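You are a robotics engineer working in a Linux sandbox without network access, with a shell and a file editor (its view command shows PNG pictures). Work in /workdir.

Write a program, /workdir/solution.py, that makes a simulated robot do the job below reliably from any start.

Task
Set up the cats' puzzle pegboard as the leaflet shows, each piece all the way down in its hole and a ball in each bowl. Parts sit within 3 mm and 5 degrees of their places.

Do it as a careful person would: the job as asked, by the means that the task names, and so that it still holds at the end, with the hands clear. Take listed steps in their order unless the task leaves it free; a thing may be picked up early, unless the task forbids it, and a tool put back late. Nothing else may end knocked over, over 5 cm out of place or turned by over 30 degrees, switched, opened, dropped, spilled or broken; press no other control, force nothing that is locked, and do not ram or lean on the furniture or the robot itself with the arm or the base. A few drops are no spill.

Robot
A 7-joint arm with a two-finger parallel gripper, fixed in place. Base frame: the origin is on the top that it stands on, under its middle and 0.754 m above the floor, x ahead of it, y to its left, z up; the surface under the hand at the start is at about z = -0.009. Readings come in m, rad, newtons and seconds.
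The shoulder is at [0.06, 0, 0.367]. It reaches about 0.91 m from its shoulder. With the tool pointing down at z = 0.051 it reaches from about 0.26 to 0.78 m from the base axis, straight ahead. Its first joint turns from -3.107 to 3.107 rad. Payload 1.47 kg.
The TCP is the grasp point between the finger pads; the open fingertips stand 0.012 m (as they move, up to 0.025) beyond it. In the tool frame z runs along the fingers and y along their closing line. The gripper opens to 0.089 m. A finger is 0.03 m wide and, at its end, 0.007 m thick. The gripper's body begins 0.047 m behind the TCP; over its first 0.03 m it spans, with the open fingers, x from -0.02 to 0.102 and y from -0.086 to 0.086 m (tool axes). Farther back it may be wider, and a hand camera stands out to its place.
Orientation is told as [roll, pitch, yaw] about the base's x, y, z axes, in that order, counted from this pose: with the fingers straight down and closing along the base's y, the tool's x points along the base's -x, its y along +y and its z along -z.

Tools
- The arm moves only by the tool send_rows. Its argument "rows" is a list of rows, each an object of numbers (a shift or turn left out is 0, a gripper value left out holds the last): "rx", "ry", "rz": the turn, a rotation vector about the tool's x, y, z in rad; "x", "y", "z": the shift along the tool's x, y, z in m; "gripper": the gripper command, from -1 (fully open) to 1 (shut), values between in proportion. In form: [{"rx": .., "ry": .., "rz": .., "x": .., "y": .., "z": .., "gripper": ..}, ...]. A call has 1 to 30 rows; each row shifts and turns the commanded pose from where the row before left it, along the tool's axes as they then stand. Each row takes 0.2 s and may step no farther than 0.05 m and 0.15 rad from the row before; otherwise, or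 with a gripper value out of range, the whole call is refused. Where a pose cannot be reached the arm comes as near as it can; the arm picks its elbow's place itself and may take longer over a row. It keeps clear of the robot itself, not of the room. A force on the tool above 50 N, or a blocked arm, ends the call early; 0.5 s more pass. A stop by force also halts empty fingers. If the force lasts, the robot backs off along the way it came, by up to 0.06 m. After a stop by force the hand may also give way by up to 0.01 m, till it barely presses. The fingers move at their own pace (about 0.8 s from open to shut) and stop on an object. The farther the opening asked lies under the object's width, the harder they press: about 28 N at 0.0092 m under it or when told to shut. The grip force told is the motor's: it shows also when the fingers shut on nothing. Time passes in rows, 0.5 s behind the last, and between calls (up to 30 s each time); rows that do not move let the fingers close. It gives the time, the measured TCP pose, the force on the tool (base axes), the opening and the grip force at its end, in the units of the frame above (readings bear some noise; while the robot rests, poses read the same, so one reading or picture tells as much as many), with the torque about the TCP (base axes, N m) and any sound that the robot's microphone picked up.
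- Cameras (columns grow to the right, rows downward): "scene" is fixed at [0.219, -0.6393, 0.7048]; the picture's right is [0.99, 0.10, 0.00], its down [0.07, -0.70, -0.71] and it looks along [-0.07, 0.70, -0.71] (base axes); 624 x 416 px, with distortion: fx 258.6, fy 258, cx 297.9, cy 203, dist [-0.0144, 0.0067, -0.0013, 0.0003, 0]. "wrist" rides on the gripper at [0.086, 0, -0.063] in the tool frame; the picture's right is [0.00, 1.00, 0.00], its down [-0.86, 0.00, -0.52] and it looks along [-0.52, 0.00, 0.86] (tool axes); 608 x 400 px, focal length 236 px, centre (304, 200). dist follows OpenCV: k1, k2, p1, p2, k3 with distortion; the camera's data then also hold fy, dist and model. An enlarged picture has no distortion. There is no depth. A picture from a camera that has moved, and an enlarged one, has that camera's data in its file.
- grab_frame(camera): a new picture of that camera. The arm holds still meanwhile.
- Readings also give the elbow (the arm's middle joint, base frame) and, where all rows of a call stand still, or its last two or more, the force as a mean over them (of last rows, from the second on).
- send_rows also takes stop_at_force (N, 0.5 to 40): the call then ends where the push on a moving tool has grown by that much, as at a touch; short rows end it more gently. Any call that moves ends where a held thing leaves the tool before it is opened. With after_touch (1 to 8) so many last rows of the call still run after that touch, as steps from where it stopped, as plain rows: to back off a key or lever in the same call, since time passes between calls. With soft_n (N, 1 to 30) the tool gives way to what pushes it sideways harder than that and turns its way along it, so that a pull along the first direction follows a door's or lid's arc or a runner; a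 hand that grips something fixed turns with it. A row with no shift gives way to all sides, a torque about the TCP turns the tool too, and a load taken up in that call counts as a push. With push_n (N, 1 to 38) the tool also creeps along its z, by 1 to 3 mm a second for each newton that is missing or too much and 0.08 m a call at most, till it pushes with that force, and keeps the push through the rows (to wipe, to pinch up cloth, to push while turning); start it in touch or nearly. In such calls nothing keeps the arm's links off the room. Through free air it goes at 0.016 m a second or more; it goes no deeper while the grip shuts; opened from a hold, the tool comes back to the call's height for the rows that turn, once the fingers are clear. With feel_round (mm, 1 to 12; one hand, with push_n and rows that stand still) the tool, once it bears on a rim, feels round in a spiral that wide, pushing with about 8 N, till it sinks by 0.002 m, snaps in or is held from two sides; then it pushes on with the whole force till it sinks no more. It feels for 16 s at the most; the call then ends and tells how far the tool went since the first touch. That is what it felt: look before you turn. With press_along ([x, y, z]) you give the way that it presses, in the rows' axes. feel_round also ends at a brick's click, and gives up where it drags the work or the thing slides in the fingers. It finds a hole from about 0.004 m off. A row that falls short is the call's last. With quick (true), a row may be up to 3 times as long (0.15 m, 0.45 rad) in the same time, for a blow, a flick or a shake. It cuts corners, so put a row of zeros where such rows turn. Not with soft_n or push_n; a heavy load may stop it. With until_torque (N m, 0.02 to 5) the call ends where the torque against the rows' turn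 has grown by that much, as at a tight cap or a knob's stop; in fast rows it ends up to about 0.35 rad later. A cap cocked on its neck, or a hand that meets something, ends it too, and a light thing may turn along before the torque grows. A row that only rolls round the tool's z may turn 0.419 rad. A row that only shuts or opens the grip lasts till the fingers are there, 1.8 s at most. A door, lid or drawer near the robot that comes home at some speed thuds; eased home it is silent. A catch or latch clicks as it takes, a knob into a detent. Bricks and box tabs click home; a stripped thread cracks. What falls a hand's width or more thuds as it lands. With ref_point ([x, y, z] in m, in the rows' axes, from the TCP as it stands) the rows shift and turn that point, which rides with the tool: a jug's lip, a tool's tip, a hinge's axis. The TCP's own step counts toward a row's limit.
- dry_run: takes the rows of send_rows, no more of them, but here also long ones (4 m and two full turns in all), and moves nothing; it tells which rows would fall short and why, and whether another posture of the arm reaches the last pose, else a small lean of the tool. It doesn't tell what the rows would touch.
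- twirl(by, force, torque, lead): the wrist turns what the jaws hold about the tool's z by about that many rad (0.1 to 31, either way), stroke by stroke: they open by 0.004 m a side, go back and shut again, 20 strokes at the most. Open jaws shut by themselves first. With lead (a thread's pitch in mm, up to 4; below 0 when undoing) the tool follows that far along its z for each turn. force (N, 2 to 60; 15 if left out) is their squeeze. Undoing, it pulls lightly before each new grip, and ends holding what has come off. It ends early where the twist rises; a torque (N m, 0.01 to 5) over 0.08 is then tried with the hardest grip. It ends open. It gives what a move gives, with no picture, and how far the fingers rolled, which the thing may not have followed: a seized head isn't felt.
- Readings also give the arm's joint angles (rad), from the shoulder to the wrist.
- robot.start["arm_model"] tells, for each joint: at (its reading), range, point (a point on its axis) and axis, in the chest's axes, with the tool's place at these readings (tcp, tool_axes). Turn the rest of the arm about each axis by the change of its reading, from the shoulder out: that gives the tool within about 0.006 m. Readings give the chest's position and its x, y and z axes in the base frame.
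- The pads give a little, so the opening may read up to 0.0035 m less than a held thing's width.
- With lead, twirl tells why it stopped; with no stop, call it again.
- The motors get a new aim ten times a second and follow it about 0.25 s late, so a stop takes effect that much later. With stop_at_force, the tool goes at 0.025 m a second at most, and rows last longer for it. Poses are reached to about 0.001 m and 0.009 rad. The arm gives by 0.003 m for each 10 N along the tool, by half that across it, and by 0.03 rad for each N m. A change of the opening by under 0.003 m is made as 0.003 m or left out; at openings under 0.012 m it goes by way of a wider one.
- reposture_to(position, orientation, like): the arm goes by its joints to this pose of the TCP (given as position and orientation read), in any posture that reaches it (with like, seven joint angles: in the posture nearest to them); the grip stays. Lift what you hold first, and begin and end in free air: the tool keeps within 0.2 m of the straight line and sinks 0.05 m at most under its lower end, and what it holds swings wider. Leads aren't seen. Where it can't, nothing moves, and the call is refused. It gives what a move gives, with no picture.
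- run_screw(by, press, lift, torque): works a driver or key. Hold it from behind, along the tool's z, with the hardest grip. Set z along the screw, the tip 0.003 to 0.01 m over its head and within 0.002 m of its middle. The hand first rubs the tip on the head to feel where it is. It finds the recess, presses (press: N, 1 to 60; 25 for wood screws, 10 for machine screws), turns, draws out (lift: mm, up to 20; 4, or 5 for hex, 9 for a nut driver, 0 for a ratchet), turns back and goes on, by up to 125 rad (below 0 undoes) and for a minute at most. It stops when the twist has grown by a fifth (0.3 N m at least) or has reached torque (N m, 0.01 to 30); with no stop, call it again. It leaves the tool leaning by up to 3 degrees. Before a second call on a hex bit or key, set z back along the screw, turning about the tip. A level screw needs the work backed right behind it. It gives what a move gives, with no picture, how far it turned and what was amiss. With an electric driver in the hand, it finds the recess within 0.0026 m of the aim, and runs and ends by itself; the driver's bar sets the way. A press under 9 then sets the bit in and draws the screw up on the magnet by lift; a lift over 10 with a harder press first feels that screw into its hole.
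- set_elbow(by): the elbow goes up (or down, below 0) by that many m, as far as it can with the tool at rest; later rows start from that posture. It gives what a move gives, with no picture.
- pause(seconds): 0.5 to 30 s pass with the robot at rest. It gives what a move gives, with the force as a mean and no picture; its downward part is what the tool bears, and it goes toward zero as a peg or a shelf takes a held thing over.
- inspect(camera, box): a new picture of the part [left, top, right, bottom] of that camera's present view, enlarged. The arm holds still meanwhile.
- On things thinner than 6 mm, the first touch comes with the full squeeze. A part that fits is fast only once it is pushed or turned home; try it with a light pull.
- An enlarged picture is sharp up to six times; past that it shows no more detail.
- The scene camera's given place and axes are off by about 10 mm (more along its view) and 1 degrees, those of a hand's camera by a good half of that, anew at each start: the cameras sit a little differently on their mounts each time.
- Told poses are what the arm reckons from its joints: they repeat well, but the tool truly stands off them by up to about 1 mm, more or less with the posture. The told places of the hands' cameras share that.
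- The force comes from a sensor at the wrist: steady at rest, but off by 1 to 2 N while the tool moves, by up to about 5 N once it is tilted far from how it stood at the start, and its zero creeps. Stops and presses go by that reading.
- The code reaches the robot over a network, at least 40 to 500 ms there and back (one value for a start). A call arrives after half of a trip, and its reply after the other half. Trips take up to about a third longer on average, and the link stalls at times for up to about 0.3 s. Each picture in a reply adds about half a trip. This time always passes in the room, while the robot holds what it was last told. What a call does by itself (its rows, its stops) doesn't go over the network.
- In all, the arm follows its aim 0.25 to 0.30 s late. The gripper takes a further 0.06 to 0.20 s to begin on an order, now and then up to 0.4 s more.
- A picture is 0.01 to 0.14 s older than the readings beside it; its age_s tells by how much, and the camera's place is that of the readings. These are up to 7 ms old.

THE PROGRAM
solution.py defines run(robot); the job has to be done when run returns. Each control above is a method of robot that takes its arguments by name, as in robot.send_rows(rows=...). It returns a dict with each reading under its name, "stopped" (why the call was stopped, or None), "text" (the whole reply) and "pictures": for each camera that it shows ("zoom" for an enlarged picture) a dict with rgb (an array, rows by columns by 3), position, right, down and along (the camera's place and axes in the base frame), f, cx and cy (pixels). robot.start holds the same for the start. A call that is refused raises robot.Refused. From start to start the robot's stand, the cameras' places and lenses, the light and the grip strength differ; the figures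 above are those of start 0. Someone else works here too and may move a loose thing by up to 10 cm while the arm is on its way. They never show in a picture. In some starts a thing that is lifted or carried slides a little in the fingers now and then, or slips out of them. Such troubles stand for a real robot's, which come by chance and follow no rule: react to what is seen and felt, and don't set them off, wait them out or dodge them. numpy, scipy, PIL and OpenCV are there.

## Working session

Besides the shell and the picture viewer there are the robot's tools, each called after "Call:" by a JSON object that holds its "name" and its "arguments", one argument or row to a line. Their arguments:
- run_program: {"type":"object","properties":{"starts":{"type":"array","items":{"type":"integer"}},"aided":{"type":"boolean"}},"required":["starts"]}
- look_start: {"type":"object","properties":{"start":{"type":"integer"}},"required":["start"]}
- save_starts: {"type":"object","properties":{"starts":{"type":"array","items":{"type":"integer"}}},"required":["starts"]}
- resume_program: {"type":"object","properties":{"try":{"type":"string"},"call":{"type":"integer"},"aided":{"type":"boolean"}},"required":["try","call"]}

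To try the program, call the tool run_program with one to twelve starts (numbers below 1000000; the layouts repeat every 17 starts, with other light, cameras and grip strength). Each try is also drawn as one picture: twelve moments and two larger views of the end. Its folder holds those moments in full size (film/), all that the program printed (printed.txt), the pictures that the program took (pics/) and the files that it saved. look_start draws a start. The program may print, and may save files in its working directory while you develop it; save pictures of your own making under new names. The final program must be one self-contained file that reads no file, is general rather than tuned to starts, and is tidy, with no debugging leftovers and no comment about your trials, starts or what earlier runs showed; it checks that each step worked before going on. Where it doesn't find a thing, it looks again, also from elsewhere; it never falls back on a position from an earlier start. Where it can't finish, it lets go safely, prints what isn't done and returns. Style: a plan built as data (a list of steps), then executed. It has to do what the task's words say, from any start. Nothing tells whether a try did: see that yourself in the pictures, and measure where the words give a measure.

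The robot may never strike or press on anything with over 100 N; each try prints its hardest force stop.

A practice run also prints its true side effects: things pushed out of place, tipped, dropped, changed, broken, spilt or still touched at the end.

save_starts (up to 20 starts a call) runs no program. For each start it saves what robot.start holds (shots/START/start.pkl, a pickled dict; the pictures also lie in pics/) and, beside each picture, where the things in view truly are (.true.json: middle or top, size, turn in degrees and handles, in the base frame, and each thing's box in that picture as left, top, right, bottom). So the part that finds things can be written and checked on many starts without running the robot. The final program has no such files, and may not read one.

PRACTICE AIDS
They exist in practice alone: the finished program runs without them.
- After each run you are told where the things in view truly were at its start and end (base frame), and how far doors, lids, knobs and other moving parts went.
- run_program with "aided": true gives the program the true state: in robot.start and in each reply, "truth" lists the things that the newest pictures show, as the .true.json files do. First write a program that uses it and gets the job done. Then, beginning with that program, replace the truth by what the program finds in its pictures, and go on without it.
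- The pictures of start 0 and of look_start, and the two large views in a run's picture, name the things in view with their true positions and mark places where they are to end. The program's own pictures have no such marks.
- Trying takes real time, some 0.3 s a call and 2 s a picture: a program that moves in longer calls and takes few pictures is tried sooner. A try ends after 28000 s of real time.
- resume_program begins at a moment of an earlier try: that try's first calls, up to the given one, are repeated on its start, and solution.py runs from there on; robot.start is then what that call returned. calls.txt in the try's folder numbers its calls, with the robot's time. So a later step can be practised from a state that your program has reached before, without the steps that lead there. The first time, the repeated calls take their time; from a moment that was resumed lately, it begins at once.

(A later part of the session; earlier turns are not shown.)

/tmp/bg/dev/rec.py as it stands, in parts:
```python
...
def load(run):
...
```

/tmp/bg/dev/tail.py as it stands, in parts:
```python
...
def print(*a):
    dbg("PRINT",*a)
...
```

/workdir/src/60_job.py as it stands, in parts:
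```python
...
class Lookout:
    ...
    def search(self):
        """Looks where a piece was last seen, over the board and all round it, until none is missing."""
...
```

Call:
{"name": "run_program", "arguments": {
  "starts": [171,314,362,306,203,2,208,318,366,10,173,9],
  "aided": true
}}

```text
start 171: the program ran to its end; ended at 559 s after 254 calls; force stops 0; side effects: none; picture: runs/032_start171/film.png
truly, at the start (base frame, m): wavy rib middle [0.547, 0.086, 0.028], turned -129.0 degrees; wavy rib middle [0.192, -0.347, 0.028], turned -129.0 degrees; short cone middle [0.076, -0.173, 0.03], turned -129.0 degrees; short cone middle [0.038, -0.22, 0.03], turned -129.0 degrees; short cone middle [0.0, -0.266, 0.03], turned -129.0 degrees; paw bowl middle [0.46, 0.09, 0.031], turned -129.0 degrees; paw bowl middle [0.474, 0.178, 0.031], turned -129.0 degrees; paw bowl middle [0.557, 0.208, 0.031], turned -129.0 degrees; arched tunnel middle [0.142, -0.305, 0.038], turned -129.0 degrees; tall cone middle [0.124, -0.213, 0.042], turned -129.0 degrees; tall cone middle [0.086, -0.26, 0.042], turned -129.0 degrees; tall cone middle [0.048, -0.306, 0.042], turned -129.0 degrees; toadstool peg middle [0.4, 0.136, 0.038], turned -129.0 degrees; rattle ball middle [0.373, 0.197, 0.024], turned -129.0 degrees; rattle ball middle [0.412, 0.245, 0.024], turned -129.0 degrees; rattle ball middle [0.452, 0.293, 0.024], turned -129.0 degrees
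truly, at the end (base frame, m): wavy rib middle [0.296, 0.057, 0.032], turned -129.0 degrees; wavy rib middle [0.307, -0.056, 0.032], turned -40.0 degrees; short cone middle [0.076, -0.174, 0.03], turned -129.0 degrees; short cone middle [0.038, -0.22, 0.03], turned -129.0 degrees; short cone middle [0.0, -0.266, 0.03], turned -129.0 degrees; paw bowl middle [0.46, 0.09, 0.031], turned -129.0 degrees; paw bowl middle [0.474, 0.177, 0.031], turned -129.0 degrees; paw bowl middle [0.557, 0.208, 0.031], turned -129.0 degrees; arched tunnel middle [0.142, -0.306, 0.038], turned -129.0 degrees; tall cone middle [0.124, -0.214, 0.042], turned -129.0 degrees; tall cone middle [0.086, -0.26, 0.042], turned -129.0 degrees; tall cone middle [0.048, -0.306, 0.042], turned -129.0 degrees; toadstool peg middle [0.401, 0.135, 0.038], turned -129.0 degrees; rattle ball middle [0.373, 0.197, 0.024], turned -129.0 degrees; rattle ball middle [0.412, 0.245, 0.024], turned -129.0 degrees; rattle ball middle [0.452, 0.293, 0.024], turned -129.0 degrees
CRASH

start 314: the program ran to its end; ended at 581 s after 252 calls; force stops 0; side effects: none; picture: runs/032_start314/film.png
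truly, at the start (base frame, m): wavy rib middle [0.4, 0.291, 0.021], turned -98.0 degrees; wavy rib middle [0.319, -0.263, 0.021], turned -98.0 degrees; short cone middle [0.13, -0.175, 0.023], turned -98.0 degrees; short cone middle [0.121, -0.234, 0.023], turned -98.0 degrees; short cone middle [0.112, -0.293, 0.023], turned -98.0 degrees; paw bowl middle [0.324, 0.25, 0.024], turned -98.0 degrees; paw bowl middle [0.29, 0.331, 0.024], turned -98.0 degrees; paw bowl middle [0.346, 0.4, 0.024], turned -98.0 degrees; arched tunnel middle [0.255, -0.254, 0.031], turned -98.0 degrees; tall cone middle [0.192, -0.184, 0.035], turned -98.0 degrees; tall cone middle [0.183, -0.243, 0.035], turned -98.0 degrees; tall cone middle [0.175, -0.303, 0.035], turned -98.0 degrees; toadstool peg middle [0.249, 0.258, 0.031], turned -98.0 degrees; rattle ball middle [0.194, 0.296, 0.017], turned -98.0 degrees; rattle ball middle [0.203, 0.357, 0.017], turned -98.0 degrees; rattle ball middle [0.212, 0.419, 0.017], turned -98.0 degrees
truly, at the end (base frame, m): wavy rib middle [0.213, 0.138, 0.025], turned -99.0 degrees; wavy rib middle [0.279, 0.045, 0.025], turned -9.0 degrees; short cone middle [0.13, -0.175, 0.023], turned -98.0 degrees; short cone middle [0.121, -0.234, 0.023], turned -98.0 degrees; short cone middle [0.112, -0.294, 0.023], turned -98.0 degrees; paw bowl middle [0.324, 0.249, 0.024], turned -98.0 degrees; paw bowl middle [0.29, 0.331, 0.024], turned -98.0 degrees; paw bowl middle [0.346, 0.4, 0.024], turned -98.0 degrees; arched tunnel middle [0.255, -0.254, 0.031], turned -98.0 degrees; tall cone middle [0.192, -0.184, 0.035], turned -98.0 degrees; tall cone middle [0.183, -0.243, 0.035], turned -98.0 degrees; tall cone middle [0.175, -0.303, 0.035],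 turned -98.0 degrees; toadstool peg middle [0.249, 0.257, 0.031], turned -98.0 degrees; rattle ball middle [0.194, 0.296, 0.017], turned -98.0 degrees; rattle ball middle [0.203, 0.357, 0.017], turned -98.0 degrees; rattle ball middle [0.212, 0.419, 0.017], turned -98.0 degrees
CRASH

start 362: the program ran to its end; ended at 608 s after 293 calls; force stops 0; side effects: none; picture: runs/032_start362/film.png
truly, at the start (base frame, m): wavy rib middle [0.549, -0.026, 0.029], turned -139.0 degrees; wavy rib middle [0.126, -0.393, 0.029], turned -139.0 degrees; short cone middle [0.04, -0.203, 0.031], turned -139.0 degrees; short cone middle [-0.005, -0.242, 0.031], turned -139.0 degrees; short cone middle [-0.05, -0.281, 0.031], turned -139.0 degrees; paw bowl middle [0.464, -0.007, 0.032], turned -139.0 degrees; paw bowl middle [0.492, 0.077, 0.032], turned -139.0 degrees; paw bowl middle [0.579, 0.093, 0.032], turned -139.0 degrees; arched tunnel middle [0.084, -0.344, 0.039], turned -139.0 degrees; tall cone middle [0.082, -0.25, 0.043], turned -139.0 degrees; tall cone middle [0.037, -0.29, 0.043], turned -139.0 degrees; tall cone middle [-0.009, -0.329, 0.043], turned -139.0 degrees; toadstool peg middle [0.412, 0.048, 0.039], turned -139.0 degrees; rattle ball middle [0.396, 0.113, 0.025], turned -139.0 degrees; rattle ball middle [0.442, 0.153, 0.025], turned -139.0 degrees; rattle ball middle [0.489, 0.194, 0.025], turned -139.0 degrees
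truly, at the end (base frame, m): wavy rib middle [0.301, -0.011, 0.033], turned -139.0 degrees; wavy rib middle [0.293, -0.124, 0.033], turned -49.0 degrees; short cone middle [0.041, -0.203, 0.031], turned -139.0 degrees; short cone middle [-0.005, -0.242, 0.031], turned -139.0 degrees; short cone middle [-0.05, -0.281, 0.031], turned -139.0 degrees; paw bowl middle [0.464, -0.007, 0.032], turned -139.0 degrees; paw bowl middle [0.492, 0.077, 0.032], turned -139.0 degrees; paw bowl middle [0.579, 0.093, 0.032], turned -139.0 degrees; arched tunnel middle [0.151, -0.143, 0.043], turned 41.0 degrees; tall cone middle [0.082, -0.25, 0.043], turned -139.0 degrees; tall cone middle [0.037, -0.29, 0.043], turned -139.0 degrees; tall cone middle [-0.009, -0.329, 0.043], turned -139.0 degrees; toadstool peg middle [0.412, 0.048, 0.039], turned -139.0 degrees; rattle ball middle [0.396, 0.113, 0.025], turned -139.0 degrees; rattle ball middle [0.443, 0.153, 0.025], turned -139.0 degrees; puzzle pegboard middle [0.274, -0.132, 0.017], turned -139.0 degrees
[293] PRINT done

start 306: the program ran to its end; ended at 492 s after 315 calls; force stops 0; side effects: none; picture: runs/032_start306/film.png
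truly, at the start (base frame, m): wavy rib middle [0.549, 0.051, 0.027], turned -132.0 degrees; wavy rib middle [0.176, -0.367, 0.027], turned -132.0 degrees; short cone middle [0.067, -0.189, 0.029], turned -132.0 degrees; short cone middle [0.027, -0.234, 0.029], turned -132.0 degrees; short cone middle [-0.013, -0.278, 0.029], turned -132.0 degrees; paw bowl middle [0.462, 0.059, 0.03], turned -132.0 degrees; paw bowl middle [0.479, 0.146, 0.03], turned -132.0 degrees; paw bowl middle [0.563, 0.173, 0.03], turned -132.0 degrees; arched tunnel middle [0.127, -0.323, 0.037], turned -132.0 degrees; tall cone middle [0.114, -0.231, 0.041], turned -132.0 degrees; tall cone middle [0.074, -0.275, 0.041], turned -132.0 degrees; tall cone middle [0.034, -0.32, 0.041], turned -132.0 degrees; toadstool peg middle [0.404, 0.107, 0.037], turned -132.0 degrees; rattle ball middle [0.379, 0.169, 0.023], turned -132.0 degrees; rattle ball middle [0.42, 0.215, 0.023], turned -132.0 degrees; rattle ball middle [0.461, 0.262, 0.023], turned -132.0 degrees
truly, at the end (base frame, m): wavy rib middle [0.297, 0.037, 0.032], turned -131.0 degrees; wavy rib middle [0.306, -0.076, 0.032], turned -41.0 degrees; short cone middle [0.067, -0.189, 0.029], turned -132.0 degrees; short cone middle [0.027, -0.234, 0.029], turned -132.0 degrees; short cone middle [-0.013, -0.278, 0.029], turned -132.0 degrees; paw bowl middle [0.462, 0.059, 0.03], turned -132.0 degrees; paw bowl middle [0.479, 0.146, 0.03], turned -132.0 degrees; paw bowl middle [0.563, 0.173, 0.03], turned -132.0 degrees; arched tunnel middle [0.167, -0.115, 0.042], turned 50.0 degrees; tall cone middle [0.114, -0.231, 0.041], turned -132.0 degrees; tall cone middle [0.074, -0.276, 0.041], turned -132.0 degrees; tall cone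 middle [0.034, -0.32, 0.041], turned -132.0 degrees; toadstool peg middle [0.404, 0.107, 0.037], turned -132.0 degrees; rattle ball middle [0.379, 0.169, 0.023], turned -132.0 degrees; rattle ball middle [0.42, 0.215, 0.023], turned -132.0 degrees; rattle ball middle [0.462, 0.262, 0.023], turned -132.0 degrees
[315] PRINT done

start 203: the program ran to its end; ended at 651 s after 327 calls; force stops 0; side effects: none; picture: runs/032_start203/film.png
truly, at the start (base frame, m): wavy rib middle [0.482, 0.083, 0.028], turned -121.0 degrees; wavy rib middle [0.195, -0.398, 0.028], turned -121.0 degrees; short cone middle [0.054, -0.244, 0.03], turned -121.0 degrees; short cone middle [0.023, -0.296, 0.03], turned -121.0 degrees; short cone middle [-0.007, -0.347, 0.03], turned -121.0 degrees; paw bowl middle [0.395, 0.074, 0.031], turned -121.0 degrees; paw bowl middle [0.395, 0.163, 0.031], turned -121.0 degrees; paw bowl middle [0.473, 0.205, 0.031], turned -121.0 degrees; arched tunnel middle [0.139, -0.365, 0.038], turned -121.0 degrees; tall cone middle [0.108, -0.276, 0.042], turned -121.0 degrees; tall cone middle [0.078, -0.328, 0.042], turned -121.0 degrees; tall cone middle [0.047, -0.379, 0.042], turned -121.0 degrees; toadstool peg middle [0.329, 0.11, 0.038], turned -121.0 degrees; rattle ball middle [0.293, 0.167, 0.025], turned -121.0 degrees; rattle ball middle [0.325, 0.22, 0.025], turned -121.0 degrees; rattle ball middle [0.356, 0.273, 0.025], turned -121.0 degrees
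truly, at the end (base frame, m): wavy rib middle [0.264, -0.09, 0.033], turned 149.0 degrees; wavy rib middle [0.236, 0.019, 0.033], turned 59.0 degrees; short cone middle [0.054, -0.244, 0.03], turned -121.0 degrees; short cone middle [0.024, -0.296, 0.03], turned -121.0 degrees; short cone middle [-0.007, -0.347, 0.03], turned -121.0 degrees; paw bowl middle [0.395, 0.074, 0.031], turned -121.0 degrees; paw bowl middle [0.395, 0.162, 0.031], turned -121.0 degrees; paw bowl middle [0.473, 0.205, 0.031], turned -121.0 degrees; arched tunnel middle [0.14, -0.365, 0.038], turned -121.0 degrees; tall cone middle [0.108, -0.277, 0.042], turned -121.0 degrees; tall cone middle [0.078, -0.328, 0.042], turned -121.0 degrees; tall cone middle [0.047, -0.38, 0.042], turned -121.0 degrees; toadstool peg middle [0.329, 0.11, 0.038], turned -121.0 degrees; rattle ball middle [0.293, 0.166, 0.025], turned -121.0 degrees; rattle ball middle [0.325, 0.22, 0.025], turned -121.0 degrees; rattle ball middle [0.357, 0.273, 0.025], turned -121.0 degrees
CRASH

start 2: the program ran to its end; ended at 281 s after 170 calls; force stops 0; side effects: none; picture: runs/032_start2/film.png
truly, at the start (base frame, m): wavy rib middle [0.407, 0.359, 0.025], turned -94.0 degrees; wavy rib middle [0.368, -0.199, 0.025], turned -94.0 degrees; short cone middle [0.172, -0.126, 0.027], turned -94.0 degrees; short cone middle [0.168, -0.186, 0.027], turned -94.0 degrees; short cone middle [0.164, -0.245, 0.027], turned -94.0 degrees; paw bowl middle [0.333, 0.312, 0.028], turned -94.0 degrees; paw bowl middle [0.293, 0.391, 0.028], turned -94.0 degrees; paw bowl middle [0.344, 0.464, 0.028], turned -94.0 degrees; arched tunnel middle [0.303, -0.195, 0.035], turned -94.0 degrees; tall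 cone middle [0.235, -0.13, 0.039], turned -94.0 degrees; tall cone middle [0.231, -0.19, 0.039], turned -94.0 degrees; tall cone middle [0.227, -0.25, 0.039], turned -94.0 degrees; toadstool peg middle [0.258, 0.314, 0.035], turned -94.0 degrees; rattle ball middle [0.2, 0.348, 0.021], turned -94.0 degrees; rattle ball middle [0.205, 0.41, 0.021], turned -94.0 degrees; rattle ball middle [0.209, 0.472, 0.021], turned -94.0 degrees
truly, at the end (base frame, m): wavy rib middle [0.215, 0.192, 0.029], turned -94.0 degrees; wavy rib middle [0.289, 0.106, 0.029], turned -4.0 degrees; short cone middle [0.172, -0.126, 0.027], turned -94.0 degrees; short cone middle [0.168, -0.186, 0.027], turned -94.0 degrees; short cone middle [0.164, -0.245, 0.027], turned -94.0 degrees; paw bowl middle [0.333, 0.312, 0.028], turned -94.0 degrees; paw bowl middle [0.294, 0.391, 0.028], turned -94.0 degrees; paw bowl middle [0.344, 0.464, 0.028], turned -94.0 degrees; arched tunnel middle [0.201, -0.008, 0.039], turned -94.0 degrees; tall cone middle [0.235, -0.13, 0.039], turned -94.0 degrees; tall cone middle [0.231, -0.19, 0.039], turned -94.0 degrees; tall cone middle [0.227, -0.25, 0.039], turned -94.0 degrees; toadstool peg middle [0.258, 0.314, 0.035], turned -94.0 degrees; rattle ball middle [0.2, 0.348, 0.021], turned -94.0 degrees; rattle ball middle [0.205, 0.41, 0.021], turned -94.0 degrees; rattle ball middle [0.209, 0.472, 0.021], turned -94.0 degrees
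[170] PRINT done

start 208: the program ran to its end; ended at 353 s after 182 calls; force stops 0; side effects: none; picture: runs/032_start208/film.png
truly, at the start (base frame, m): wavy rib middle [0.399, 0.29, 0.028], turned -95.0 degrees; wavy rib middle [0.35, -0.268, 0.028], turned -95.0 degrees; short cone middle [0.156, -0.191, 0.03], turned -95.0 degrees; short cone middle [0.151, -0.251, 0.03], turned -95.0 degrees; short cone middle [0.146, -0.311, 0.03], turned -95.0 degrees; paw bowl middle [0.325, 0.244, 0.031], turned -95.0 degrees; paw bowl middle [0.287, 0.324, 0.031], turned -95.0 degrees; paw bowl middle [0.338, 0.395, 0.031], turned -95.0 degrees; arched tunnel middle [0.286, -0.263, 0.038], turned -95.0 degrees; tall cone middle [0.219, -0.197, 0.042], turned -95.0 degrees; tall cone middle [0.214, -0.256, 0.042], turned -95.0 degrees; tall cone middle [0.209, -0.316, 0.042], turned -95.0 degrees; toadstool peg middle [0.25, 0.247, 0.038], turned -95.0 degrees; rattle ball middle [0.193, 0.283, 0.025], turned -95.0 degrees; rattle ball middle [0.198, 0.344, 0.025], turned -95.0 degrees; rattle ball middle [0.203, 0.406, 0.025], turned -95.0 degrees
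truly, at the end (base frame, m): wavy rib middle [0.205, 0.126, 0.033], turned -95.0 degrees; wavy rib middle [0.277, 0.039, 0.033], turned -5.0 degrees; short cone middle [0.156, -0.191, 0.03], turned -95.0 degrees; short cone middle [0.151, -0.251, 0.03], turned -95.0 degrees; short cone middle [0.146, -0.311, 0.03], turned -95.0 degrees; paw bowl middle [0.325, 0.244, 0.031], turned -95.0 degrees; paw bowl middle [0.287, 0.323, 0.031], turned -95.0 degrees; paw bowl middle [0.338, 0.395, 0.031], turned -95.0 degrees; arched tunnel middle [0.187, -0.073, 0.043], turned 85.0 degrees; tall cone middle [0.219, -0.197, 0.042], turned -95.0 degrees; tall cone middle [0.214, -0.256, 0.042], turned -95.0 degrees; tall cone middle [0.209, -0.316, 0.042], turned -95.0 degrees; toadstool peg middle [0.25, 0.247, 0.038], turned -95.0 degrees; rattle ball middle [0.193, 0.283, 0.025], turned -95.0 degrees; rattle ball middle [0.198, 0.344, 0.025], turned -95.0 degrees; puzzle pegboard middle [0.269, 0.02, 0.016], turned -95.0 degrees
[182] PRINT done

start 318: the program ran to its end; ended at 284 s after 170 calls; force stops 0; side effects: none; picture: runs/032_start318/film.png
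truly, at the start (base frame, m): wavy rib middle [0.42, 0.352, 0.021], turned -97.0 degrees; wavy rib middle [0.352, -0.204, 0.021], turned -97.0 degrees; short cone middle [0.161, -0.12, 0.023], turned -97.0 degrees; short cone middle [0.154, -0.18, 0.023], turned -97.0 degrees; short cone middle [0.147, -0.239, 0.023], turned -97.0 degrees; paw bowl middle [0.344, 0.309, 0.024], turned -97.0 degrees; paw bowl middle [0.308, 0.39, 0.024], turned -97.0 degrees; paw bowl middle [0.362, 0.46, 0.024], turned -97.0 degrees; arched tunnel middle [0.288, -0.196, 0.031], turned -97.0 degrees; tall cone middle [0.224, -0.128, 0.035], turned -97.0 degrees; tall cone middle [0.216, -0.187, 0.035], turned -97.0 degrees; tall cone middle [0.209, -0.247, 0.035], turned -97.0 degrees; toadstool peg middle [0.269, 0.315, 0.031], turned -97.0 degrees; rattle ball middle [0.213, 0.352, 0.017], turned -97.0 degrees; rattle ball middle [0.221, 0.414, 0.017], turned -97.0 degrees; rattle ball middle [0.228, 0.475, 0.017], turned -97.0 degrees
truly, at the end (base frame, m): wavy rib middle [0.22, 0.195, 0.025], turned -97.0 degrees; wavy rib middle [0.289, 0.106, 0.025], turned -7.0 degrees; short cone middle [0.161, -0.12, 0.023], turned -97.0 degrees; short cone middle [0.154, -0.18, 0.023], turned -97.0 degrees; short cone middle [0.147, -0.239, 0.023], turned -97.0 degrees; paw bowl middle [0.344, 0.309, 0.024], turned -97.0 degrees; paw bowl middle [0.308, 0.39, 0.024], turned -97.0 degrees; paw bowl middle [0.362, 0.46, 0.024], turned -97.0 degrees; arched tunnel middle [0.196, -0.004, 0.035], turned -97.0 degrees; tall cone middle [0.224, -0.128, 0.035], turned -97.0 degrees; tall cone middle [0.216, -0.187, 0.035], turned -97.0 degrees; tall cone middle [0.209, -0.247, 0.035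], turned -97.0 degrees; toadstool peg middle [0.269, 0.315, 0.031], turned -97.0 degrees; rattle ball middle [0.221, 0.414, 0.017], turned -97.0 degrees; puzzle pegboard middle [0.281, 0.087, 0.009], turned -97.0 degrees; puzzle work board middle [0.327, 0.081, 0.002], turned -97.0 degrees
[170] PRINT done

start 366: the program ran to its end; ended at 559 s after 308 calls; force stops 0; side effects: none; picture: runs/032_start366/film.png
truly, at the start (base frame, m): wavy rib middle [0.532, 0.112, 0.02], turned -124.0 degrees; wavy rib middle [0.22, -0.353, 0.02], turned -124.0 degrees; short cone middle [0.087, -0.191, 0.022], turned -124.0 degrees; short cone middle [0.054, -0.241, 0.022], turned -124.0 degrees; short cone middle [0.02, -0.291, 0.022], turned -124.0 degrees; paw bowl middle [0.445, 0.108, 0.023], turned -124.0 degrees; paw bowl middle [0.45, 0.196, 0.023], turned -124.0 degrees; paw bowl middle [0.53, 0.234, 0.023], turned -124.0 degrees; arched tunnel middle [0.166, -0.316, 0.03], turned -124.0 degrees; tall cone middle [0.139, -0.226, 0.034], turned -124.0 degrees; tall cone middle [0.106, -0.276, 0.034], turned -124.0 degrees; tall cone middle [0.073, -0.326, 0.034], turned -124.0 degrees; toadstool peg middle [0.381, 0.148, 0.03], turned -124.0 degrees; rattle ball middle [0.348, 0.206, 0.016], turned -124.0 degrees; rattle ball middle [0.382, 0.257, 0.016], turned -124.0 degrees; rattle ball middle [0.417, 0.309, 0.016], turned -124.0 degrees
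truly, at the end (base frame, m): wavy rib middle [0.287, 0.059, 0.025], turned -124.0 degrees; wavy rib middle [0.308, -0.052, 0.025], turned -34.0 degrees; short cone middle [0.087, -0.191, 0.022], turned -124.0 degrees; short cone middle [0.054, -0.241, 0.022], turned -124.0 degrees; short cone middle [0.02, -0.291, 0.022], turned -124.0 degrees; paw bowl middle [0.445, 0.108, 0.023], turned -124.0 degrees; paw bowl middle [0.45, 0.196, 0.023], turned -124.0 degrees; paw bowl middle [0.53, 0.234, 0.023], turned -124.0 degrees; arched tunnel middle [0.175, -0.106, 0.035], turned -124.0 degrees; tall cone middle [0.14, -0.226, 0.034], turned -124.0 degrees; tall cone middle [0.106, -0.276, 0.034], turned -124.0 degrees; tall cone middle [0.073, -0.326, 0.034], turned -124.0 degrees; toadstool peg middle [0.381, 0.148, 0.03], turned -124.0 degrees; rattle ball middle [0.348, 0.206, 0.016], turned -124.0 degrees; rattle ball middle [0.382, 0.257, 0.016], turned -124.0 degrees; puzzle pegboard middle [0.292, -0.065, 0.008], turned -124.0 degrees
[308] PRINT done

start 10: the program ran to its end; ended at 338 s after 205 calls; force stops 0; side effects: none; picture: runs/032_start10/film.png
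truly, at the start (base frame, m): wavy rib middle [0.355, 0.215, 0.02], turned -86.0 degrees; wavy rib middle [0.392, -0.344, 0.02], turned -86.0 degrees; short cone middle [0.188, -0.297, 0.022], turned -86.0 degrees; short cone middle [0.192, -0.357, 0.022], turned -86.0 degrees; short cone middle [0.196, -0.417, 0.022], turned -86.0 degrees; paw bowl middle [0.289, 0.158, 0.023], turned -86.0 degrees; paw bowl middle [0.239, 0.231, 0.023], turned -86.0 degrees; paw bowl middle [0.279, 0.31, 0.023], turned -86.0 degrees; arched tunnel middle [0.327, -0.348, 0.03], turned -86.0 degrees; tall cone middle [0.251, -0.293, 0.034], turned -86.0 degrees; tall cone middle [0.255, -0.353, 0.034], turned -86.0 degrees; tall cone middle [0.259, -0.413, 0.034], turned -86.0 degrees; toadstool peg middle [0.214, 0.15, 0.03], turned -86.0 degrees; rattle ball middle [0.152, 0.176, 0.017], turned -86.0 degrees; rattle ball middle [0.148, 0.238, 0.017], turned -86.0 degrees; rattle ball middle [0.144, 0.3, 0.017], turned -86.0 degrees
truly, at the end (base frame, m): wavy rib middle [0.188, 0.024, 0.025], turned -86.0 degrees; wavy rib middle [0.273, -0.051, 0.025], turned 4.0 degrees; short cone middle [0.188, -0.297, 0.022], turned -86.0 degrees; short cone middle [0.192, -0.357, 0.022], turned -86.0 degrees; short cone middle [0.196, -0.417, 0.022], turned -86.0 degrees; paw bowl middle [0.289, 0.158, 0.023], turned -86.0 degrees; paw bowl middle [0.239, 0.231, 0.023], turned -86.0 degrees; paw bowl middle [0.279, 0.31, 0.023], turned -86.0 degrees; arched tunnel middle [0.201, -0.176, 0.035], turned -86.0 degrees; tall cone middle [0.251, -0.293, 0.034], turned -86.0 degrees; tall cone middle [0.255, -0.353, 0.034], turned -86.0 degrees; tall cone middle [0.259, -0.413, 0.034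], turned -86.0 degrees; toadstool peg middle [0.214, 0.15, 0.03], turned -86.0 degrees; rattle ball middle [0.152, 0.176, 0.017], turned -86.0 degrees; rattle ball middle [0.148, 0.238, 0.017], turned -86.0 degrees; rattle ball middle [0.144, 0.3, 0.017], turned -86.0 degrees
[205] PRINT done

start 173: the program ran to its end; ended at 493 s after 250 calls; force stops 0; side effects: none; picture: runs/032_start173/film.png
truly, at the start (base frame, m): wavy rib middle [0.383, 0.281, 0.025], turned -91.0 degrees; wavy rib middle [0.376, -0.279, 0.025], turned -91.0 degrees; short cone middle [0.177, -0.216, 0.027], turned -91.0 degrees; short cone middle [0.176, -0.276, 0.027], turned -91.0 degrees; short cone middle [0.175, -0.336, 0.027], turned -91.0 degrees; paw bowl middle [0.312, 0.23, 0.028], turned -91.0 degrees; paw bowl middle [0.268, 0.307, 0.028], turned -91.0 degrees; paw bowl middle [0.314, 0.382, 0.028], turned -91.0 degrees; arched tunnel middle [0.311, -0.278, 0.035], turned -91.0 degrees; tall cone middle [0.24, -0.217, 0.039], turned -91.0 degrees; tall cone middle [0.239, -0.277, 0.039], turned -91.0 degrees; tall cone middle [0.238, -0.337, 0.039], turned -91.0 degrees; toadstool peg middle [0.237, 0.228, 0.035], turned -91.0 degrees; rattle ball middle [0.178, 0.259, 0.021], turned -91.0 degrees; rattle ball middle [0.179, 0.321, 0.021], turned -91.0 degrees; rattle ball middle [0.179, 0.383, 0.021], turned -91.0 degrees
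truly, at the end (base frame, m): wavy rib middle [0.28, 0.023, 0.029], turned 179.0 degrees; wavy rib middle [0.202, 0.104, 0.029], turned 89.0 degrees; short cone middle [0.177, -0.216, 0.027], turned -91.0 degrees; short cone middle [0.176, -0.276, 0.027], turned -91.0 degrees; short cone middle [0.175, -0.336, 0.027], turned -91.0 degrees; paw bowl middle [0.313, 0.23, 0.028], turned -91.0 degrees; paw bowl middle [0.269, 0.306, 0.028], turned -91.0 degrees; paw bowl middle [0.315, 0.382, 0.028], turned -91.0 degrees; arched tunnel middle [0.198, -0.096, 0.039], turned 89.0 degrees; tall cone middle [0.24, -0.217, 0.039], turned -91.0 degrees; tall cone middle [0.239, -0.277, 0.039], turned -91.0 degrees; tall cone middle [0.238, -0.337, 0.039], turned -91.0 degrees; toadstool peg middle [0.238, 0.228, 0.035], turned -91.0 degrees; rattle ball middle [0.178, 0.259, 0.021], turned -91.0 degrees; rattle ball middle [0.179, 0.321, 0.021], turned -91.0 degrees; puzzle pegboard middle [0.274, 0.003, 0.013], turned -91.0 degrees
[250] PRINT done

start 9: the program ran to its end; ended at 254 s after 159 calls; force stops 0; side effects: none; picture: runs/032_start9/film.png
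truly, at the start (base frame, m): wavy rib middle [0.476, 0.029, 0.028], turned -124.0 degrees; wavy rib middle [0.164, -0.436, 0.028], turned -124.0 degrees; short cone middle [0.031, -0.274, 0.03], turned -124.0 degrees; short cone middle [-0.002, -0.324, 0.03], turned -124.0 degrees; short cone middle [-0.035, -0.374, 0.03], turned -124.0 degrees; paw bowl middle [0.389, 0.025, 0.031], turned -124.0 degrees; paw bowl middle [0.394, 0.113, 0.031], turned -124.0 degrees; paw bowl middle [0.474, 0.151, 0.031], turned -124.0 degrees; arched tunnel middle [0.11, -0.399, 0.038], turned -124.0 degrees; tall cone middle [0.084, -0.309, 0.042], turned -124.0 degrees; tall cone middle [0.05, -0.359, 0.042], turned -124.0 degrees; tall cone middle [0.017, -0.409, 0.042], turned -124.0 degrees; toadstool peg middle [0.325, 0.065, 0.038], turned -124.0 degrees; rattle ball middle [0.292, 0.123, 0.024], turned -124.0 degrees; rattle ball middle [0.327, 0.174, 0.024], turned -124.0 degrees; rattle ball middle [0.361, 0.226, 0.024], turned -124.0 degrees
truly, at the end (base frame, m): wavy rib middle [0.226, -0.02, 0.032], turned -123.0 degrees; wavy rib middle [0.248, -0.131, 0.032], turned -34.0 degrees; short cone middle [0.032, -0.274, 0.03], turned -124.0 degrees; short cone middle [-0.002, -0.324, 0.03], turned -124.0 degrees; short cone middle [-0.035, -0.374, 0.03], turned -124.0 degrees; paw bowl middle [0.389, 0.025, 0.031], turned -124.0 degrees; paw bowl middle [0.394, 0.113, 0.031], turned -124.0 degrees; paw bowl middle [0.474, 0.151, 0.031], turned -124.0 degrees; arched tunnel middle [0.115, -0.187, 0.042], turned -124.0 degrees; tall cone middle [0.084, -0.309, 0.042], turned -124.0 degrees; tall cone middle [0.05, -0.359, 0.042], turned -124.0 degrees; tall cone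 middle [0.017, -0.409, 0.042], turned -124.0 degrees; toadstool peg middle [0.325, 0.064, 0.038], turned -124.0 degrees; rattle ball middle [0.292, 0.123, 0.024], turned -124.0 degrees; rattle ball middle [0.327, 0.174, 0.024], turned -124.0 degrees; puzzle pegboard middle [0.232, -0.144, 0.016], turned -124.0 degrees
[159] PRINT done
```

```bash
cd /workdir && for n in 171 314 203; do grep -A40 CRASH runs/032_start$n/log.txt | grep -v '\^\^' | tail -n 8 | cut -c1-170; done; for n in 171 314 203 362 306 366 10 173 2 208 318 9; do echo "== $n"; grep "slid\|board off\|board moved\|PRINT\|\] transfer\|forget" runs/032_start$n/log.txt | sed 's/cost.*//' | cut -c1-110 | tr '\n' ' '; echo; done
```

```text
    try: _run(_ROBOT)
  File "solution.py", line 2249, in run
    job.carry_out(build_plan(job.places)[0])
  File "solution.py", line 2229, in carry_out
    raise Setback(f"the step '{step.title}' could not be finished")
<run_path>.Setback: the step 'tunnel and ribs' could not be finished

[254] real 1343 cpu 381
    try: _run(_ROBOT)
  File "solution.py", line 2249, in run
    job.carry_out(build_plan(job.places)[0])
  File "solution.py", line 2229, in carry_out
    raise Setback(f"the step '{step.title}' could not be finished")
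<run_path>.Setback: the step 'tunnel and ribs' could not be finished

[252] real 1327 cpu 368
    try: _run(_ROBOT)
  File "solution.py", line 2249, in run
    job.carry_out(build_plan(job.places)[0])
  File "solution.py", line 2229, in carry_out
    raise Setback(f"the step '{step.title}' could not be finished")
<run_path>.Setback: the step 'tunnel and ribs' could not be finished

[327] real 1418 cpu 381
== 171
[35] transfer wavy rib  [59] transfer wavy rib  [82] transfer wavy rib  [91] slid [ 2.9 -3.8  0. ] [ 2.6 -3.6  1.7] [-0.05, -0.07, -0.01] 0.0181 [99] board moved [-1.1  0.2  0. ] 0.008 [99] board off goal 41.5 [100] transfer wavy rib  [108] slid [ 0.7 -0.8 -0.3] [ 0.   0.9 -0.3] [0.11, -0.03, 0.0] 0.0181 [116] board moved [-0.5  0.5  0. ] 0.005 [116] board off goal 41.5 [117] transfer wavy rib  [125] slid [ 0.4 -0.8 -0.3] [ 1.6  1.9 -0.9] [0.09, -0.22, -0.1] 0.0181 [133] board moved [-0.   0.3  0. ] 0.006 [133] board off goal 41.4 [139] transfer wavy rib  [147] slid [ 1.  -0.6  0.2] [-0.9  0.3  2.1] [0.15, 0.03, -0.03] 0.0181 [155] board off goal 40.9 [156] transfer wavy rib  [165] slid [ 0.9 -0.6 -0.2] [-0.3  1.2  2.7] [0.21, 0.02, -0.09] 0.0181 [173] board moved [-1.3  0.5  0. ] 0.003 [173] board off goal 41.4 [174] transfer wavy rib  [183] slid [ 0.7 -0.5  0.1] [-0.8 -0.1  1. ] [0.12, -0.06, -0.02] 0.0181 [191] board off goal 41.5 [197] transfer wavy rib  [205] slid [ 0.8 -0.8 -0.2] [-1.2 -0.2  1.8] [0.15, -0.02, -0.01] 0.0181 [213] board moved [-1.2  0.7  0. ] 0.007 [213] board off goal 41.4 [214] transfer wavy rib  [223] slid [ 1.2 -0.8 -0.3] [-1.2 -1.3  1. ] [0.09, -0.04, 0.03] 0.0181 [231] board moved [-0.8  0.2  0. ] 0.007 [231] board off goal 41.0 [232] transfer wavy rib  [241] slid [ 0.6 -0.3  0.1] [-0.8  0.4  1.4] [0.14, 0.02, -0.04] 0.0181 [249] board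 off goal 41.4 
== 314
[37] transfer wavy rib  [58] transfer wavy rib  [82] transfer wavy rib  [90] slid [ 0.5 -0.2  0.1] [ 0.8 -0.7  1.5] [-0.05, 0.09, 0.03] 0.0179 [98] board moved [ 0.1 -0.2  0. ] 0.007 [98] board off goal 44.6 [99] transfer wavy rib  [108] slid [ 1.2 -0.3 -0.3] [ 0.8 -0.6  3.1] [0.02, 0.11, 0.01] 0.0179 [116] board moved [-0.8 -0.1  0. ] 0.005 [116] board off goal 44.6 [117] transfer wavy rib  [125] slid [ 1.1 -0.3 -0.3] [ 0.7 -0.1  1.6] [0.06, 0.08, -0.01] 0.0179 [133] board moved [-0.8  0.2  0. ] 0.008 [133] board off goal 44.7 [139] transfer wavy rib  [147] slid [ 5.1 -0.6  0. ] [ 5.7  2.6 -0.3] [0.12, -0.14, -0.08] 0.0179 [155] board moved [-0.4  0.3  0. ] 0.008 [155] board off goal 40.9 [156] transfer wavy rib  [164] slid [ 7.  -1.8  0.6] [8.8 1.1 0.3] [0.09, -0.3, -0.08] 0.0179 [173] board off goal 33.8 [174] transfer wavy rib  [183] slid [ 3.4 -0.1  0.4] [3.2 0.3 0.6] [0.05, -0.09, -0.02] 0.0179 [191] board moved [-0.5  0.2  0. ] 0.011 [191] board off goal 32.3 [197] transfer wavy rib  [205] slid [ 1.5 -0.2  0. ] [0.5 0.2 1. ] [0.06, 0.05, 0.02] 0.0179 [213] board moved [-1.1 -0.4  0. ] 0.007 [213] board off goal 32.3 [214] transfer wavy rib  [222] slid [1.5 0.  0.3] [ 1.1 -0.4  1.1] [-0.02, 0.05, 0.05] 0.0177 [230] board moved [-1.  -0.2  0. ] 0.014 [230] board off goal 32.0 [231] transfer wavy rib  [239] slid [ 1.3  0.3 -0.2] [ 0.9 -0.4  1. ] [0.05, 0.1, 0.05] 0.0179 [247] board moved [-0.8 -0.2  0. ] 0.005 [247] board off goal 31.7 
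== 203
[54] transfer wavy rib  [79] transfer wavy rib  [87] slid [ 0.5 -0.2  0.2] [-1.3  0.4  2. ] [0.17, 0.07, -0.02] 0.0179 [95] board off goal 45.6 [96] transfer wavy rib  [105] slid [ 1.  -0.1 -0.3] [-1.3  0.3  0.1] [0.04, -0.05, 0.0] 0.0179 [113] board moved [-0.9  0.1  0. ] 0.011 [113] board off goal 45.0 [114] transfer wavy rib  [123] slid [ 0.8 -0.1 -0.1] [-0.8  2.   2.1] [0.18, 0.07, -0.06] 0.0182 [131] board off goal 45.0 [134] transfer wavy rib  [142] slid [ 0.8 -0.2 -0.1] [-2.   0.8  0.7] [0.13, -0.02, -0.02] 0.0179 [150] board moved [-0.6 -0.3  0. ] 0.006 [150] board off goal 44.7 [151] transfer wavy rib  [159] slid [ 1.2 -0.4 -0.4] [ 0.4 -0.2  9.6] [0.21, 0.26, 0.01] 0.0179 [167] board moved [-0.8  0.4  0. ] 0.003 [167] board off goal 44.7 [168] transfer wavy rib  [178] slid [ 0.9 -0.6  0.6] [-1.4  1.   1.5] [0.12, 0.02, -0.02] 0.0179 [186] board off goal 44.6 [187] transfer wavy rib  [214] transfer wavy rib  [223] slid [ 0.8 -0.5 -0.2] [-1.  -0.3  1.4] [0.1, 0.0, 0.01] 0.0179 [231] board moved [-0.6  0.1  0. ] 0.008 [231] board off goal 44.3 [232] transfer wavy rib  [241] slid [ 0.7 -0.3 -0.1] [0.5 0.  1.4] [0.07, 0.02, 0.01] 0.0179 [249] board off goal 43.9 [250] transfer wavy rib  [258] slid [ 0.8 -0.2  0.3] [-0.5 -0.2 -0.1] [0.12, -0.2, -0.02] 0.0179 [266] board moved [-1.   0.3  0. ] 0.002 [266] board off goal 44.3 [272] transfer wavy rib  [280] slid [ 0.9 -0.6  0. ] [-1.1 -0.4 -0.1] [0.18, -0.04, 0.0] 0.0179 [288] board off goal 44.3 [289] transfer wavy rib  [297] slid [ 1.2 -0.4 -0.2] [-0.3 -0.6  1.6] [0.18, 0.06, -0.06] 0.0182 [305] board moved [-1.1  0.5  0. ] 0.005 [305] board off goal 44.1 [306] transfer wavy rib  [314] slid [ 1.2 -0.5 -0.2] [-0.6  0.   1.4] [0.17, -0.05, -0.03] 0.0179 [322] board off goal 43.5 
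== 362
[37] transfer wavy rib  [60] transfer wavy rib  [79] transfer wavy rib  [87] slid [ 5.6 -6.6 -0.6] [ 0.5 -2.8 -0.6] [-0.06, 0.0, 0.09] 0.0175 [95] board moved [-2.9  2.1  0. ] 0.035 [98] board off goal 41.1 [99] transfer wavy rib  [108] slid [ 1.7 -1.7 -0.3] [-0.4 -0.9  0.9] [0.0, 0.05, 0.04] 0.018 [116] board moved [-1.3  1.7  0. ] 0.011 [116] board off goal 41.1 [117] transfer wavy rib  [125] slid [ 1.  -1.4  0. ] [ 0.1  0.  -0.1] [0.03, 0.05, 0.01] 0.018 [133] board moved [-0.5  1.4  0. ] 0.004 [133] board off goal 41.1 [139] transfer wavy rib  [147] slid [ 4.4 -5.   0.4] [ 2.4 -7.9 -0.6] [-0.2, -0.02, -0.04] 0.018 [156] board moved [-1.   0.6  0. ] 0.019 [156] board off goal 36.9 [157] transfer wavy rib  [166] slid [ 2.8 -3.6  0.2] [ 0.8 -4.2  0.3] [-0.08, 0.03, 0.22] 0.0175 [174] board moved [-2.   2.2  0. ] 0.03 [174] board off goal 35.9 [175] transfer wavy rib  [183] slid [ 1.7 -1.6  0.1] [-1.3 -3.2 -0.8] [-0.13, 0.04, 0.18] 0.0175 [191] board moved [-1.7  1.7  0. ] 0.019 [191] board off goal 36.1 [218] transfer arched tunnel  [242] transfer wavy rib  [251] slid [-2.1  5.8  1.2] [ 4.6 -3.9 -0.6] [-0.17, -0.15, -0.06] 0.0184 [259] board off goal 5.4 [260] transfer wavy rib  [268] slid [-1.3  0.7  1.4] [ 5.6 -3.2 -0.9] [-0.25, -0.29, -0.05] 0.0184 [276] board off goal 4.2 [277] transfer wavy rib  [285] slid [-0.2  0.2  0. ] [ 3.3 -6.7 -0.9] [-0.09, 0.01, -0.18] 0.0184 [293] board off goal 4.3 [293] PRINT done 
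== 306
[56] transfer wavy rib  [80] transfer wavy rib  [104] transfer wavy rib  [125] transfer wavy rib  [133] slid [ 0.7 -0.4  0.3] [-0.5 -0.1  3.1] [0.19, 0.13, 0.0] 0.0178 [141] board off goal 44.9 [142] transfer wavy rib  [150] slid [ 2.9 -3.   0.4] [ 1.5 -4.6  0.5] [-0.14, -0.04, 0.19] 0.0178 [158] board moved [-1.9  0.7  0. ] 0.018 [158] board off goal 42.8 [159] transfer wavy rib  [167] slid [ 4.5 -3.8  0.8] [ 2.3 -6.3  0. ] [-0.17, -0.1, 0.08] 0.0178 [176] board moved [-1.3  0.6  0. ] 0.02 [176] board off goal 39.3 [182] transfer wavy rib  [190] slid [ 4.7 -2.5  1.3] [ 3.4 -2.7  0.2] [-0.03, -0.12, -0.05] 0.0178 [198] board off goal 33.2 [199] transfer wavy rib  [207] slid [ 1.6 -1.1 -0.1] [-0.5 -0.3  1.8] [0.1, -0.01, 0.0] 0.0175 [215] board moved [-1.2  0.6  0. ] 0.013 [215] board off goal 33.5 [216] transfer wavy rib  [224] slid [ 1.  -0.7  0. ] [-0.1  0.1  0.1] [-0.01, -0.01, -0.02] 0.0178 [232] board moved [-0.7  0.6  0. ] 0.009 [232] board off goal 33.4 [233] transfer arched tunnel  [262] transfer wavy rib  [270] slid [-4.4  6.6  2.4] [ 5.5 -6.9  1.7] [-0.19, -0.15, 0.03] 0.0178 [279] board off goal 8.1 [280] transfer wavy rib  [288] slid [-2.6  2.6  1.4] [ 5.  -4.  -0.1] [-0.2, -0.21, -0.03] 0.0178 [298] board moved [0.6 0.1 0. ] 0.012 [298] board off goal 8.0 [299] transfer wavy rib  [307] slid [-0.7 -0.1  0.4] [ 4.9 -2.3 -0.3] [-0.09, -0.21, 0.13] 0.0178 [315] board moved [0.7 0.2 0. ] 0.008 [315] board off goal 8.1 [315] PRINT done 
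== 366
[37] transfer wavy rib  [61] transfer wavy rib  [83] transfer wavy rib  [91] slid [ 2.5 -2.   1. ] [ 2.  -3.9  0.4] [-0.05, -0.02, 0.09] 0.018 [99] board moved [-0.4  0.2  0. ] 0.009 [99] board off goal 42.8 [100] transfer wavy rib  [109] slid [ 1.1 -0.6 -0.4] [ 0.4 -0.7  2.4] [0.03, 0.12, 0.05] 0.018 [117] board off goal 41.6 [118] transfer wavy rib  [127] slid [ 0.8 -0.7  0.3] [ 0.2 -0.4  0.2] [0.06, 0.01, 0.02] 0.018 [137] board moved [-1.7  0.6  0. ] 0.009 [137] board off goal 42.7 [143] transfer wavy rib  [151] slid [ 1.1 -1.2 -0.3] [-0.2 -0.7  1. ] [0.09, 0.16, 0.12] 0.018 [159] board moved [-0.2  0.9  0. ] 0.004 [159] board off goal 42.2 [160] transfer wavy rib  [169] slid [ 5.5 -3.5  1.4] [ 5.1 -6.8  0. ] [-0.14, -0.01, -0.04] 0.018 [178] board moved [-0.8 -0.7  0. ] 0.009 [178] board off goal 37.3 [179] transfer wavy rib  [188] slid [ 1.5 -0.8 -0.1] [ 0.  -1.1  1.6] [0.01, 0.15, 0.05] 0.018 [196] board moved [-1.1  0.6  0. ] 0.005 [196] board off goal 37.3 [225] transfer arched tunnel  [252] transfer wavy rib  [262] slid [-1.6  1.2  2.5] [ 8.6 -7.5 -2.2] [-0.17, -0.32, 0.05] 0.018 [271] board off goal 10.2 [272] transfer wavy rib  [280] slid [-2.1  1.6  1.9] [ 7.4 -5.8 -0.1] [-0.14, -0.25, 0.03] 0.018 [289] board off goal 7.6 [290] transfer wavy rib  [299] slid [-1.1  0.9  1.7] [ 7.5 -4.3 -0.4] [-0.16, -0.23, 0.09] 0.018 [308] board off goal 6.9 [308] PRINT done 
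== 10
[53] forget toadstool peg [0.214 0.151 0.031] [53] forget rattle ball [0.153 0.177 0.017] [73] transfer arched tunnel  [104] transfer wavy rib  [127] transfer wavy rib  [136] slid [ 0.8  0.3 -0.1] [-1.1 -0.2  2.2] [0.01, 0.14, 0.01] 0.018 [144] board off goal 44.6 [145] transfer wavy rib  [153] slid [ 1.6  0.1 -0.3] [-0.7  0.2  3. ] [-0.03, 0.12, 0.01] 0.018 [161] board off goal 43.8 [162] transfer wavy rib  [171] slid [ 1.3  0.3 -0.4] [ 0.3 -0.4  0. ] [-0.06, -0.06, -0.03] 0.018 [179] board moved [-1.3 -0.4  0. ] 0.007 [179] board off goal 44.1 [180] transfer wavy rib  [205] PRINT done 
== 173
[65] transfer wavy rib  [86] transfer wavy rib  [94] slid [ 1.  -0.5  0.2] [-9.5 -1.2  7.4] [-0.05, 0.09, 0.0] 0.0185 [105] board off goal 44.5 [106] transfer wavy rib  [114] slid [ 1.3  0.  -0.2] [-1.  -0.2  1.5] [0.0, 0.12, 0.0] 0.0181 [122] board moved [-0.8  0.3  0. ] 0.008 [122] board off goal 44.4 [123] transfer wavy rib  [131] slid [ 1.3  0.1 -0.1] [-0.8  0.3  2. ] [0.02, 0.11, 0.05] 0.0181 [139] board moved [-0.8 -0.3  0. ] 0.005 [139] board off goal 44.3 [148] transfer arched tunnel  [171] transfer wavy rib  [179] slid [ 0.5 -0.1 -0.1] [-0.5  1.5  4.1] [0.0, 0.15, 0.05] 0.0181 [187] board moved [-0.4  0.3  0. ] 0.008 [187] board off goal 45.1 [188] transfer wavy rib  [196] slid [ 1.1 -0.1  0.4] [-1.1  0.   2.4] [0.04, 0.2, -0.02] 0.0181 [204] board moved [-0.7  0.   0. ] 0.007 [204] board off goal 45.1 [205] transfer wavy rib  [213] slid [ 1.3  0.  -0.2] [1.1 0.3 4.2] [-0.01, 0.26, -0.02] 0.0181 [221] board moved [-0.8 -0.3  0. ] 0.006 [221] board off goal 45.0 [222] transfer wavy rib  [250] PRINT done 
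== 2
[35] transfer wavy rib  [61] transfer wavy rib  [83] transfer wavy rib  [94] slid [ 1.1 -0.2  0.1] [-0.5 -0.4  1. ] [-0.03, 0.08, 0.04] 0.0179 [102] board moved [-0.7  0.   0. ] 0.012 [102] board off goal 44.8 [103] transfer wavy rib  [111] slid [1.6 0.2 0. ] [-0.8 -1.   1.3] [-0.03, 0.02, 0.06] 0.0179 [119] board moved [-1.5  0.   0. ] 0.007 [119] board off goal 44.9 [120] transfer wavy rib  [128] slid [1.2 0.2 0. ] [0.5 0.7 1.9] [-0.02, 0.11, 0.08] 0.0179 [136] board moved [-0.9 -0.2  0. ] 0.003 [136] board off goal 44.8 [147] transfer arched tunnel  [170] PRINT done 
== 208
[35] transfer wavy rib  [62] transfer wavy rib  [84] transfer wavy rib  [92] slid [0.8 0.1 0.3] [-0.5  0.5  2.2] [0.01, 0.1, -0.03] 0.0179 [100] board off goal 45.3 [101] transfer wavy rib  [109] slid [ 1.1 -0.1 -0.8] [1.6 0.2 6.9] [0.09, 0.17, -0.01] 0.0179 [117] board moved [-0.8 -0.1  0. ] 0.01 [117] board off goal 44.5 [118] transfer wavy rib  [126] slid [ 1.6 -0.3  0. ] [-0.4  0.9  2.8] [0.04, 0.1, -0.05] 0.0179 [134] board moved [-1.2  0.   0. ] 0.009 [134] board off goal 44.4 [157] transfer arched tunnel  [182] PRINT done 
== 318
[41] transfer wavy rib  [64] transfer wavy rib  [87] transfer wavy rib  [95] slid [ 0.6 -0.1 -0.4] [0.4 1.  1.7] [0.0, 0.14, -0.05] 0.018 [103] board off goal 45.5 [104] transfer wavy rib  [113] slid [ 0.9 -0.2 -0.4] [-0.3  1.9  2.4] [0.06, 0.18, -0.07] 0.018 [121] board moved [-0.4  0.   0. ] 0.007 [121] board off goal 44.6 [122] transfer wavy rib  [131] slid [ 0.7 -0.1  0.2] [0.4 1.8 3.1] [0.04, 0.17, -0.05] 0.018 [139] board off goal 44.5 [148] transfer arched tunnel  [170] PRINT done 
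== 9
[37] transfer arched tunnel  [62] transfer wavy rib  [81] transfer wavy rib  [89] slid [ 1.  -0.5  0. ] [-0.3  0.5  0.2] [-0.06, -0.03, 0.0] 0.0179 [97] board off goal 44.6 [98] transfer wavy rib  [106] slid [ 1.  -0.5 -0.1] [-0.6  1.   0.8] [-0.01, 0.05, -0.01] 0.0179 [114] board moved [-1.1  0.6  0. ] 0.003 [114] board off goal 44.7 [115] transfer wavy rib  [124] slid [ 1.2 -0.3  0.1] [0.  0.1 0.2] [-0.02, 0.0, 0.0] 0.0179 [132] board off goal 43.7 [133] transfer wavy rib  [159] board moved [-1.3  0.   0. ] 0.006 [159] PRINT done 
```

```bash
cd /workdir; sed 's/ SL-wav:0.3@0//g' tmp/sj15.txt | awk 'NF>4 || $3!="n16" || $4!="off0.0"'; echo; sed 's/ SL-wav:0.3@0//g' tmp/sj25.txt | awk 'NF>4 || $3!="n16" || $4!="off0.0"'; wc -l tmp/sj*.txt
```

```text
1 9s n16 off0.0  wav:0.9@20 paw:1.1@40 rat:0.9@32
4 14s n16 off0.0  wav:0.9@20 sho:0.9@10 paw:1.5@45 rat:1.2@32
8 8s n16 off0.0  paw:1.2@40 rat:0.9@32
314 17s n16 off0.0  wav:1.2@10
11 7s n16 off0.0  paw:1.3@40 rat:1.0@32
185 58s n16 off0.0  paw:1.3@40 rat:1.1@32
16 72s n16 off0.0  wav:0.9@20 paw:1.1@40 rat:0.9@32
356 72s n16 off0.0  wav:1.1@20 paw:2.4@45 rat:1.8@43

0 12s n16 off4.0 
1 8s n16 off0.0  wav:0.9@20 paw:1.1@40 rat:0.9@32
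4 23s n16 off0.0  paw:1.4@40 rat:1.1@32
328 5s n16 off3.0 
8 13s n16 off0.0  paw:1.1@40 rat:0.9@32
314 9s n16 off0.0  wav:1.2@10
11 8s n16 off0.0  paw:1.2@40 rat:1.0@32
15 28s n16 off3.5 
185 77s n16 off0.0  paw:1.2@40 rat:1.0@32
16 55s n16 off0.0  paw:1.1@40 rat:0.9@32
356 41s n16 off0.0  wav:1.1@20 paw:2.0@45 rat:1.2@32
  39 tmp/sj15.txt
  39 tmp/sj25.txt
  78 total
```

```bash
cd /workdir && python - <<'E'
import pickle,glob,re
for n in (171,314,362,366,2,9):
    s,R=pickle.load(open(f'runs/032_start{n}/rec.pkl','rb')); out=[]
    for i,(nm,k,r) in enumerate(R):
        if k.get('stop_at_force')==20:
            out.append(re.search(r'row (\d+)',r['stopped'] or 'row 0')[1]+f"/{len(k['rows'])}")
            last=r
    print(n,out)
print(last['text'])
E
cat runs/032_start9/printed.txt | tail -5; tail -n 5 runs/032_start9/calls.txt; sed -n 88,91p runs/032_start9/calls.txt
```

```text
171 ['5/12', '5/11', '4/11', '5/11', '5/11', '5/11', '5/11', '5/11', '5/11']
314 ['5/12', '5/12', '5/12', '6/12', '5/11', '5/9', '5/8', '5/8', '5/8']
362 ['7/12', '5/10', '5/10', '5/10', '5/9', '5/9', '0/3', '0/2', '0/1']
366 ['5/12', '5/11', '4/11', '5/11', '5/11', '5/9', '0/3', '0/3', '0/2']
2 ['5/12', '5/12', '5/12']
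9 ['5/12', '4/12', '4/12']
time_s: 186.5
position: [0.2433, -0.1277, 0.057]
orientation: [-0.002, 0.002, 2.622]
wrist_force: [0.0, 0.1, 0.2]
wrist_torque: [-0.02, 0.0, 0.0]
finger_gap: 0.0179
finger_force: 28.1
joint angles: [0.991, -0.483, -2.042, 2.906, -1.569, 0.426, 0.99]
elbow: [0.013, -0.1571, 0.6152]
joints allow a turn about the tool's z of: [1.92, -4.014]
chest position: [-0.0, 0.0, 0.3671]
chest axes: [[1.0, 0.0, 0.0], [0.0, 1.0, 0.0], [0.0, 0.0, 1.0]]
stopped in row 4: the force on the tool changed by as much as was asked; the commanded pose now lies on the row's line, as far along as the tool got
[159] PRINT done
155 245.5 s inspect
156 246.1 s dry_run
157 250.9 s send_rows
158 253.2 s send_rows
159 253.4 s grab_frame
88 137.5 s send_rows
89 139.2 s send_rows
90 141.1 s send_rows
91 143.0 s send_rows
```

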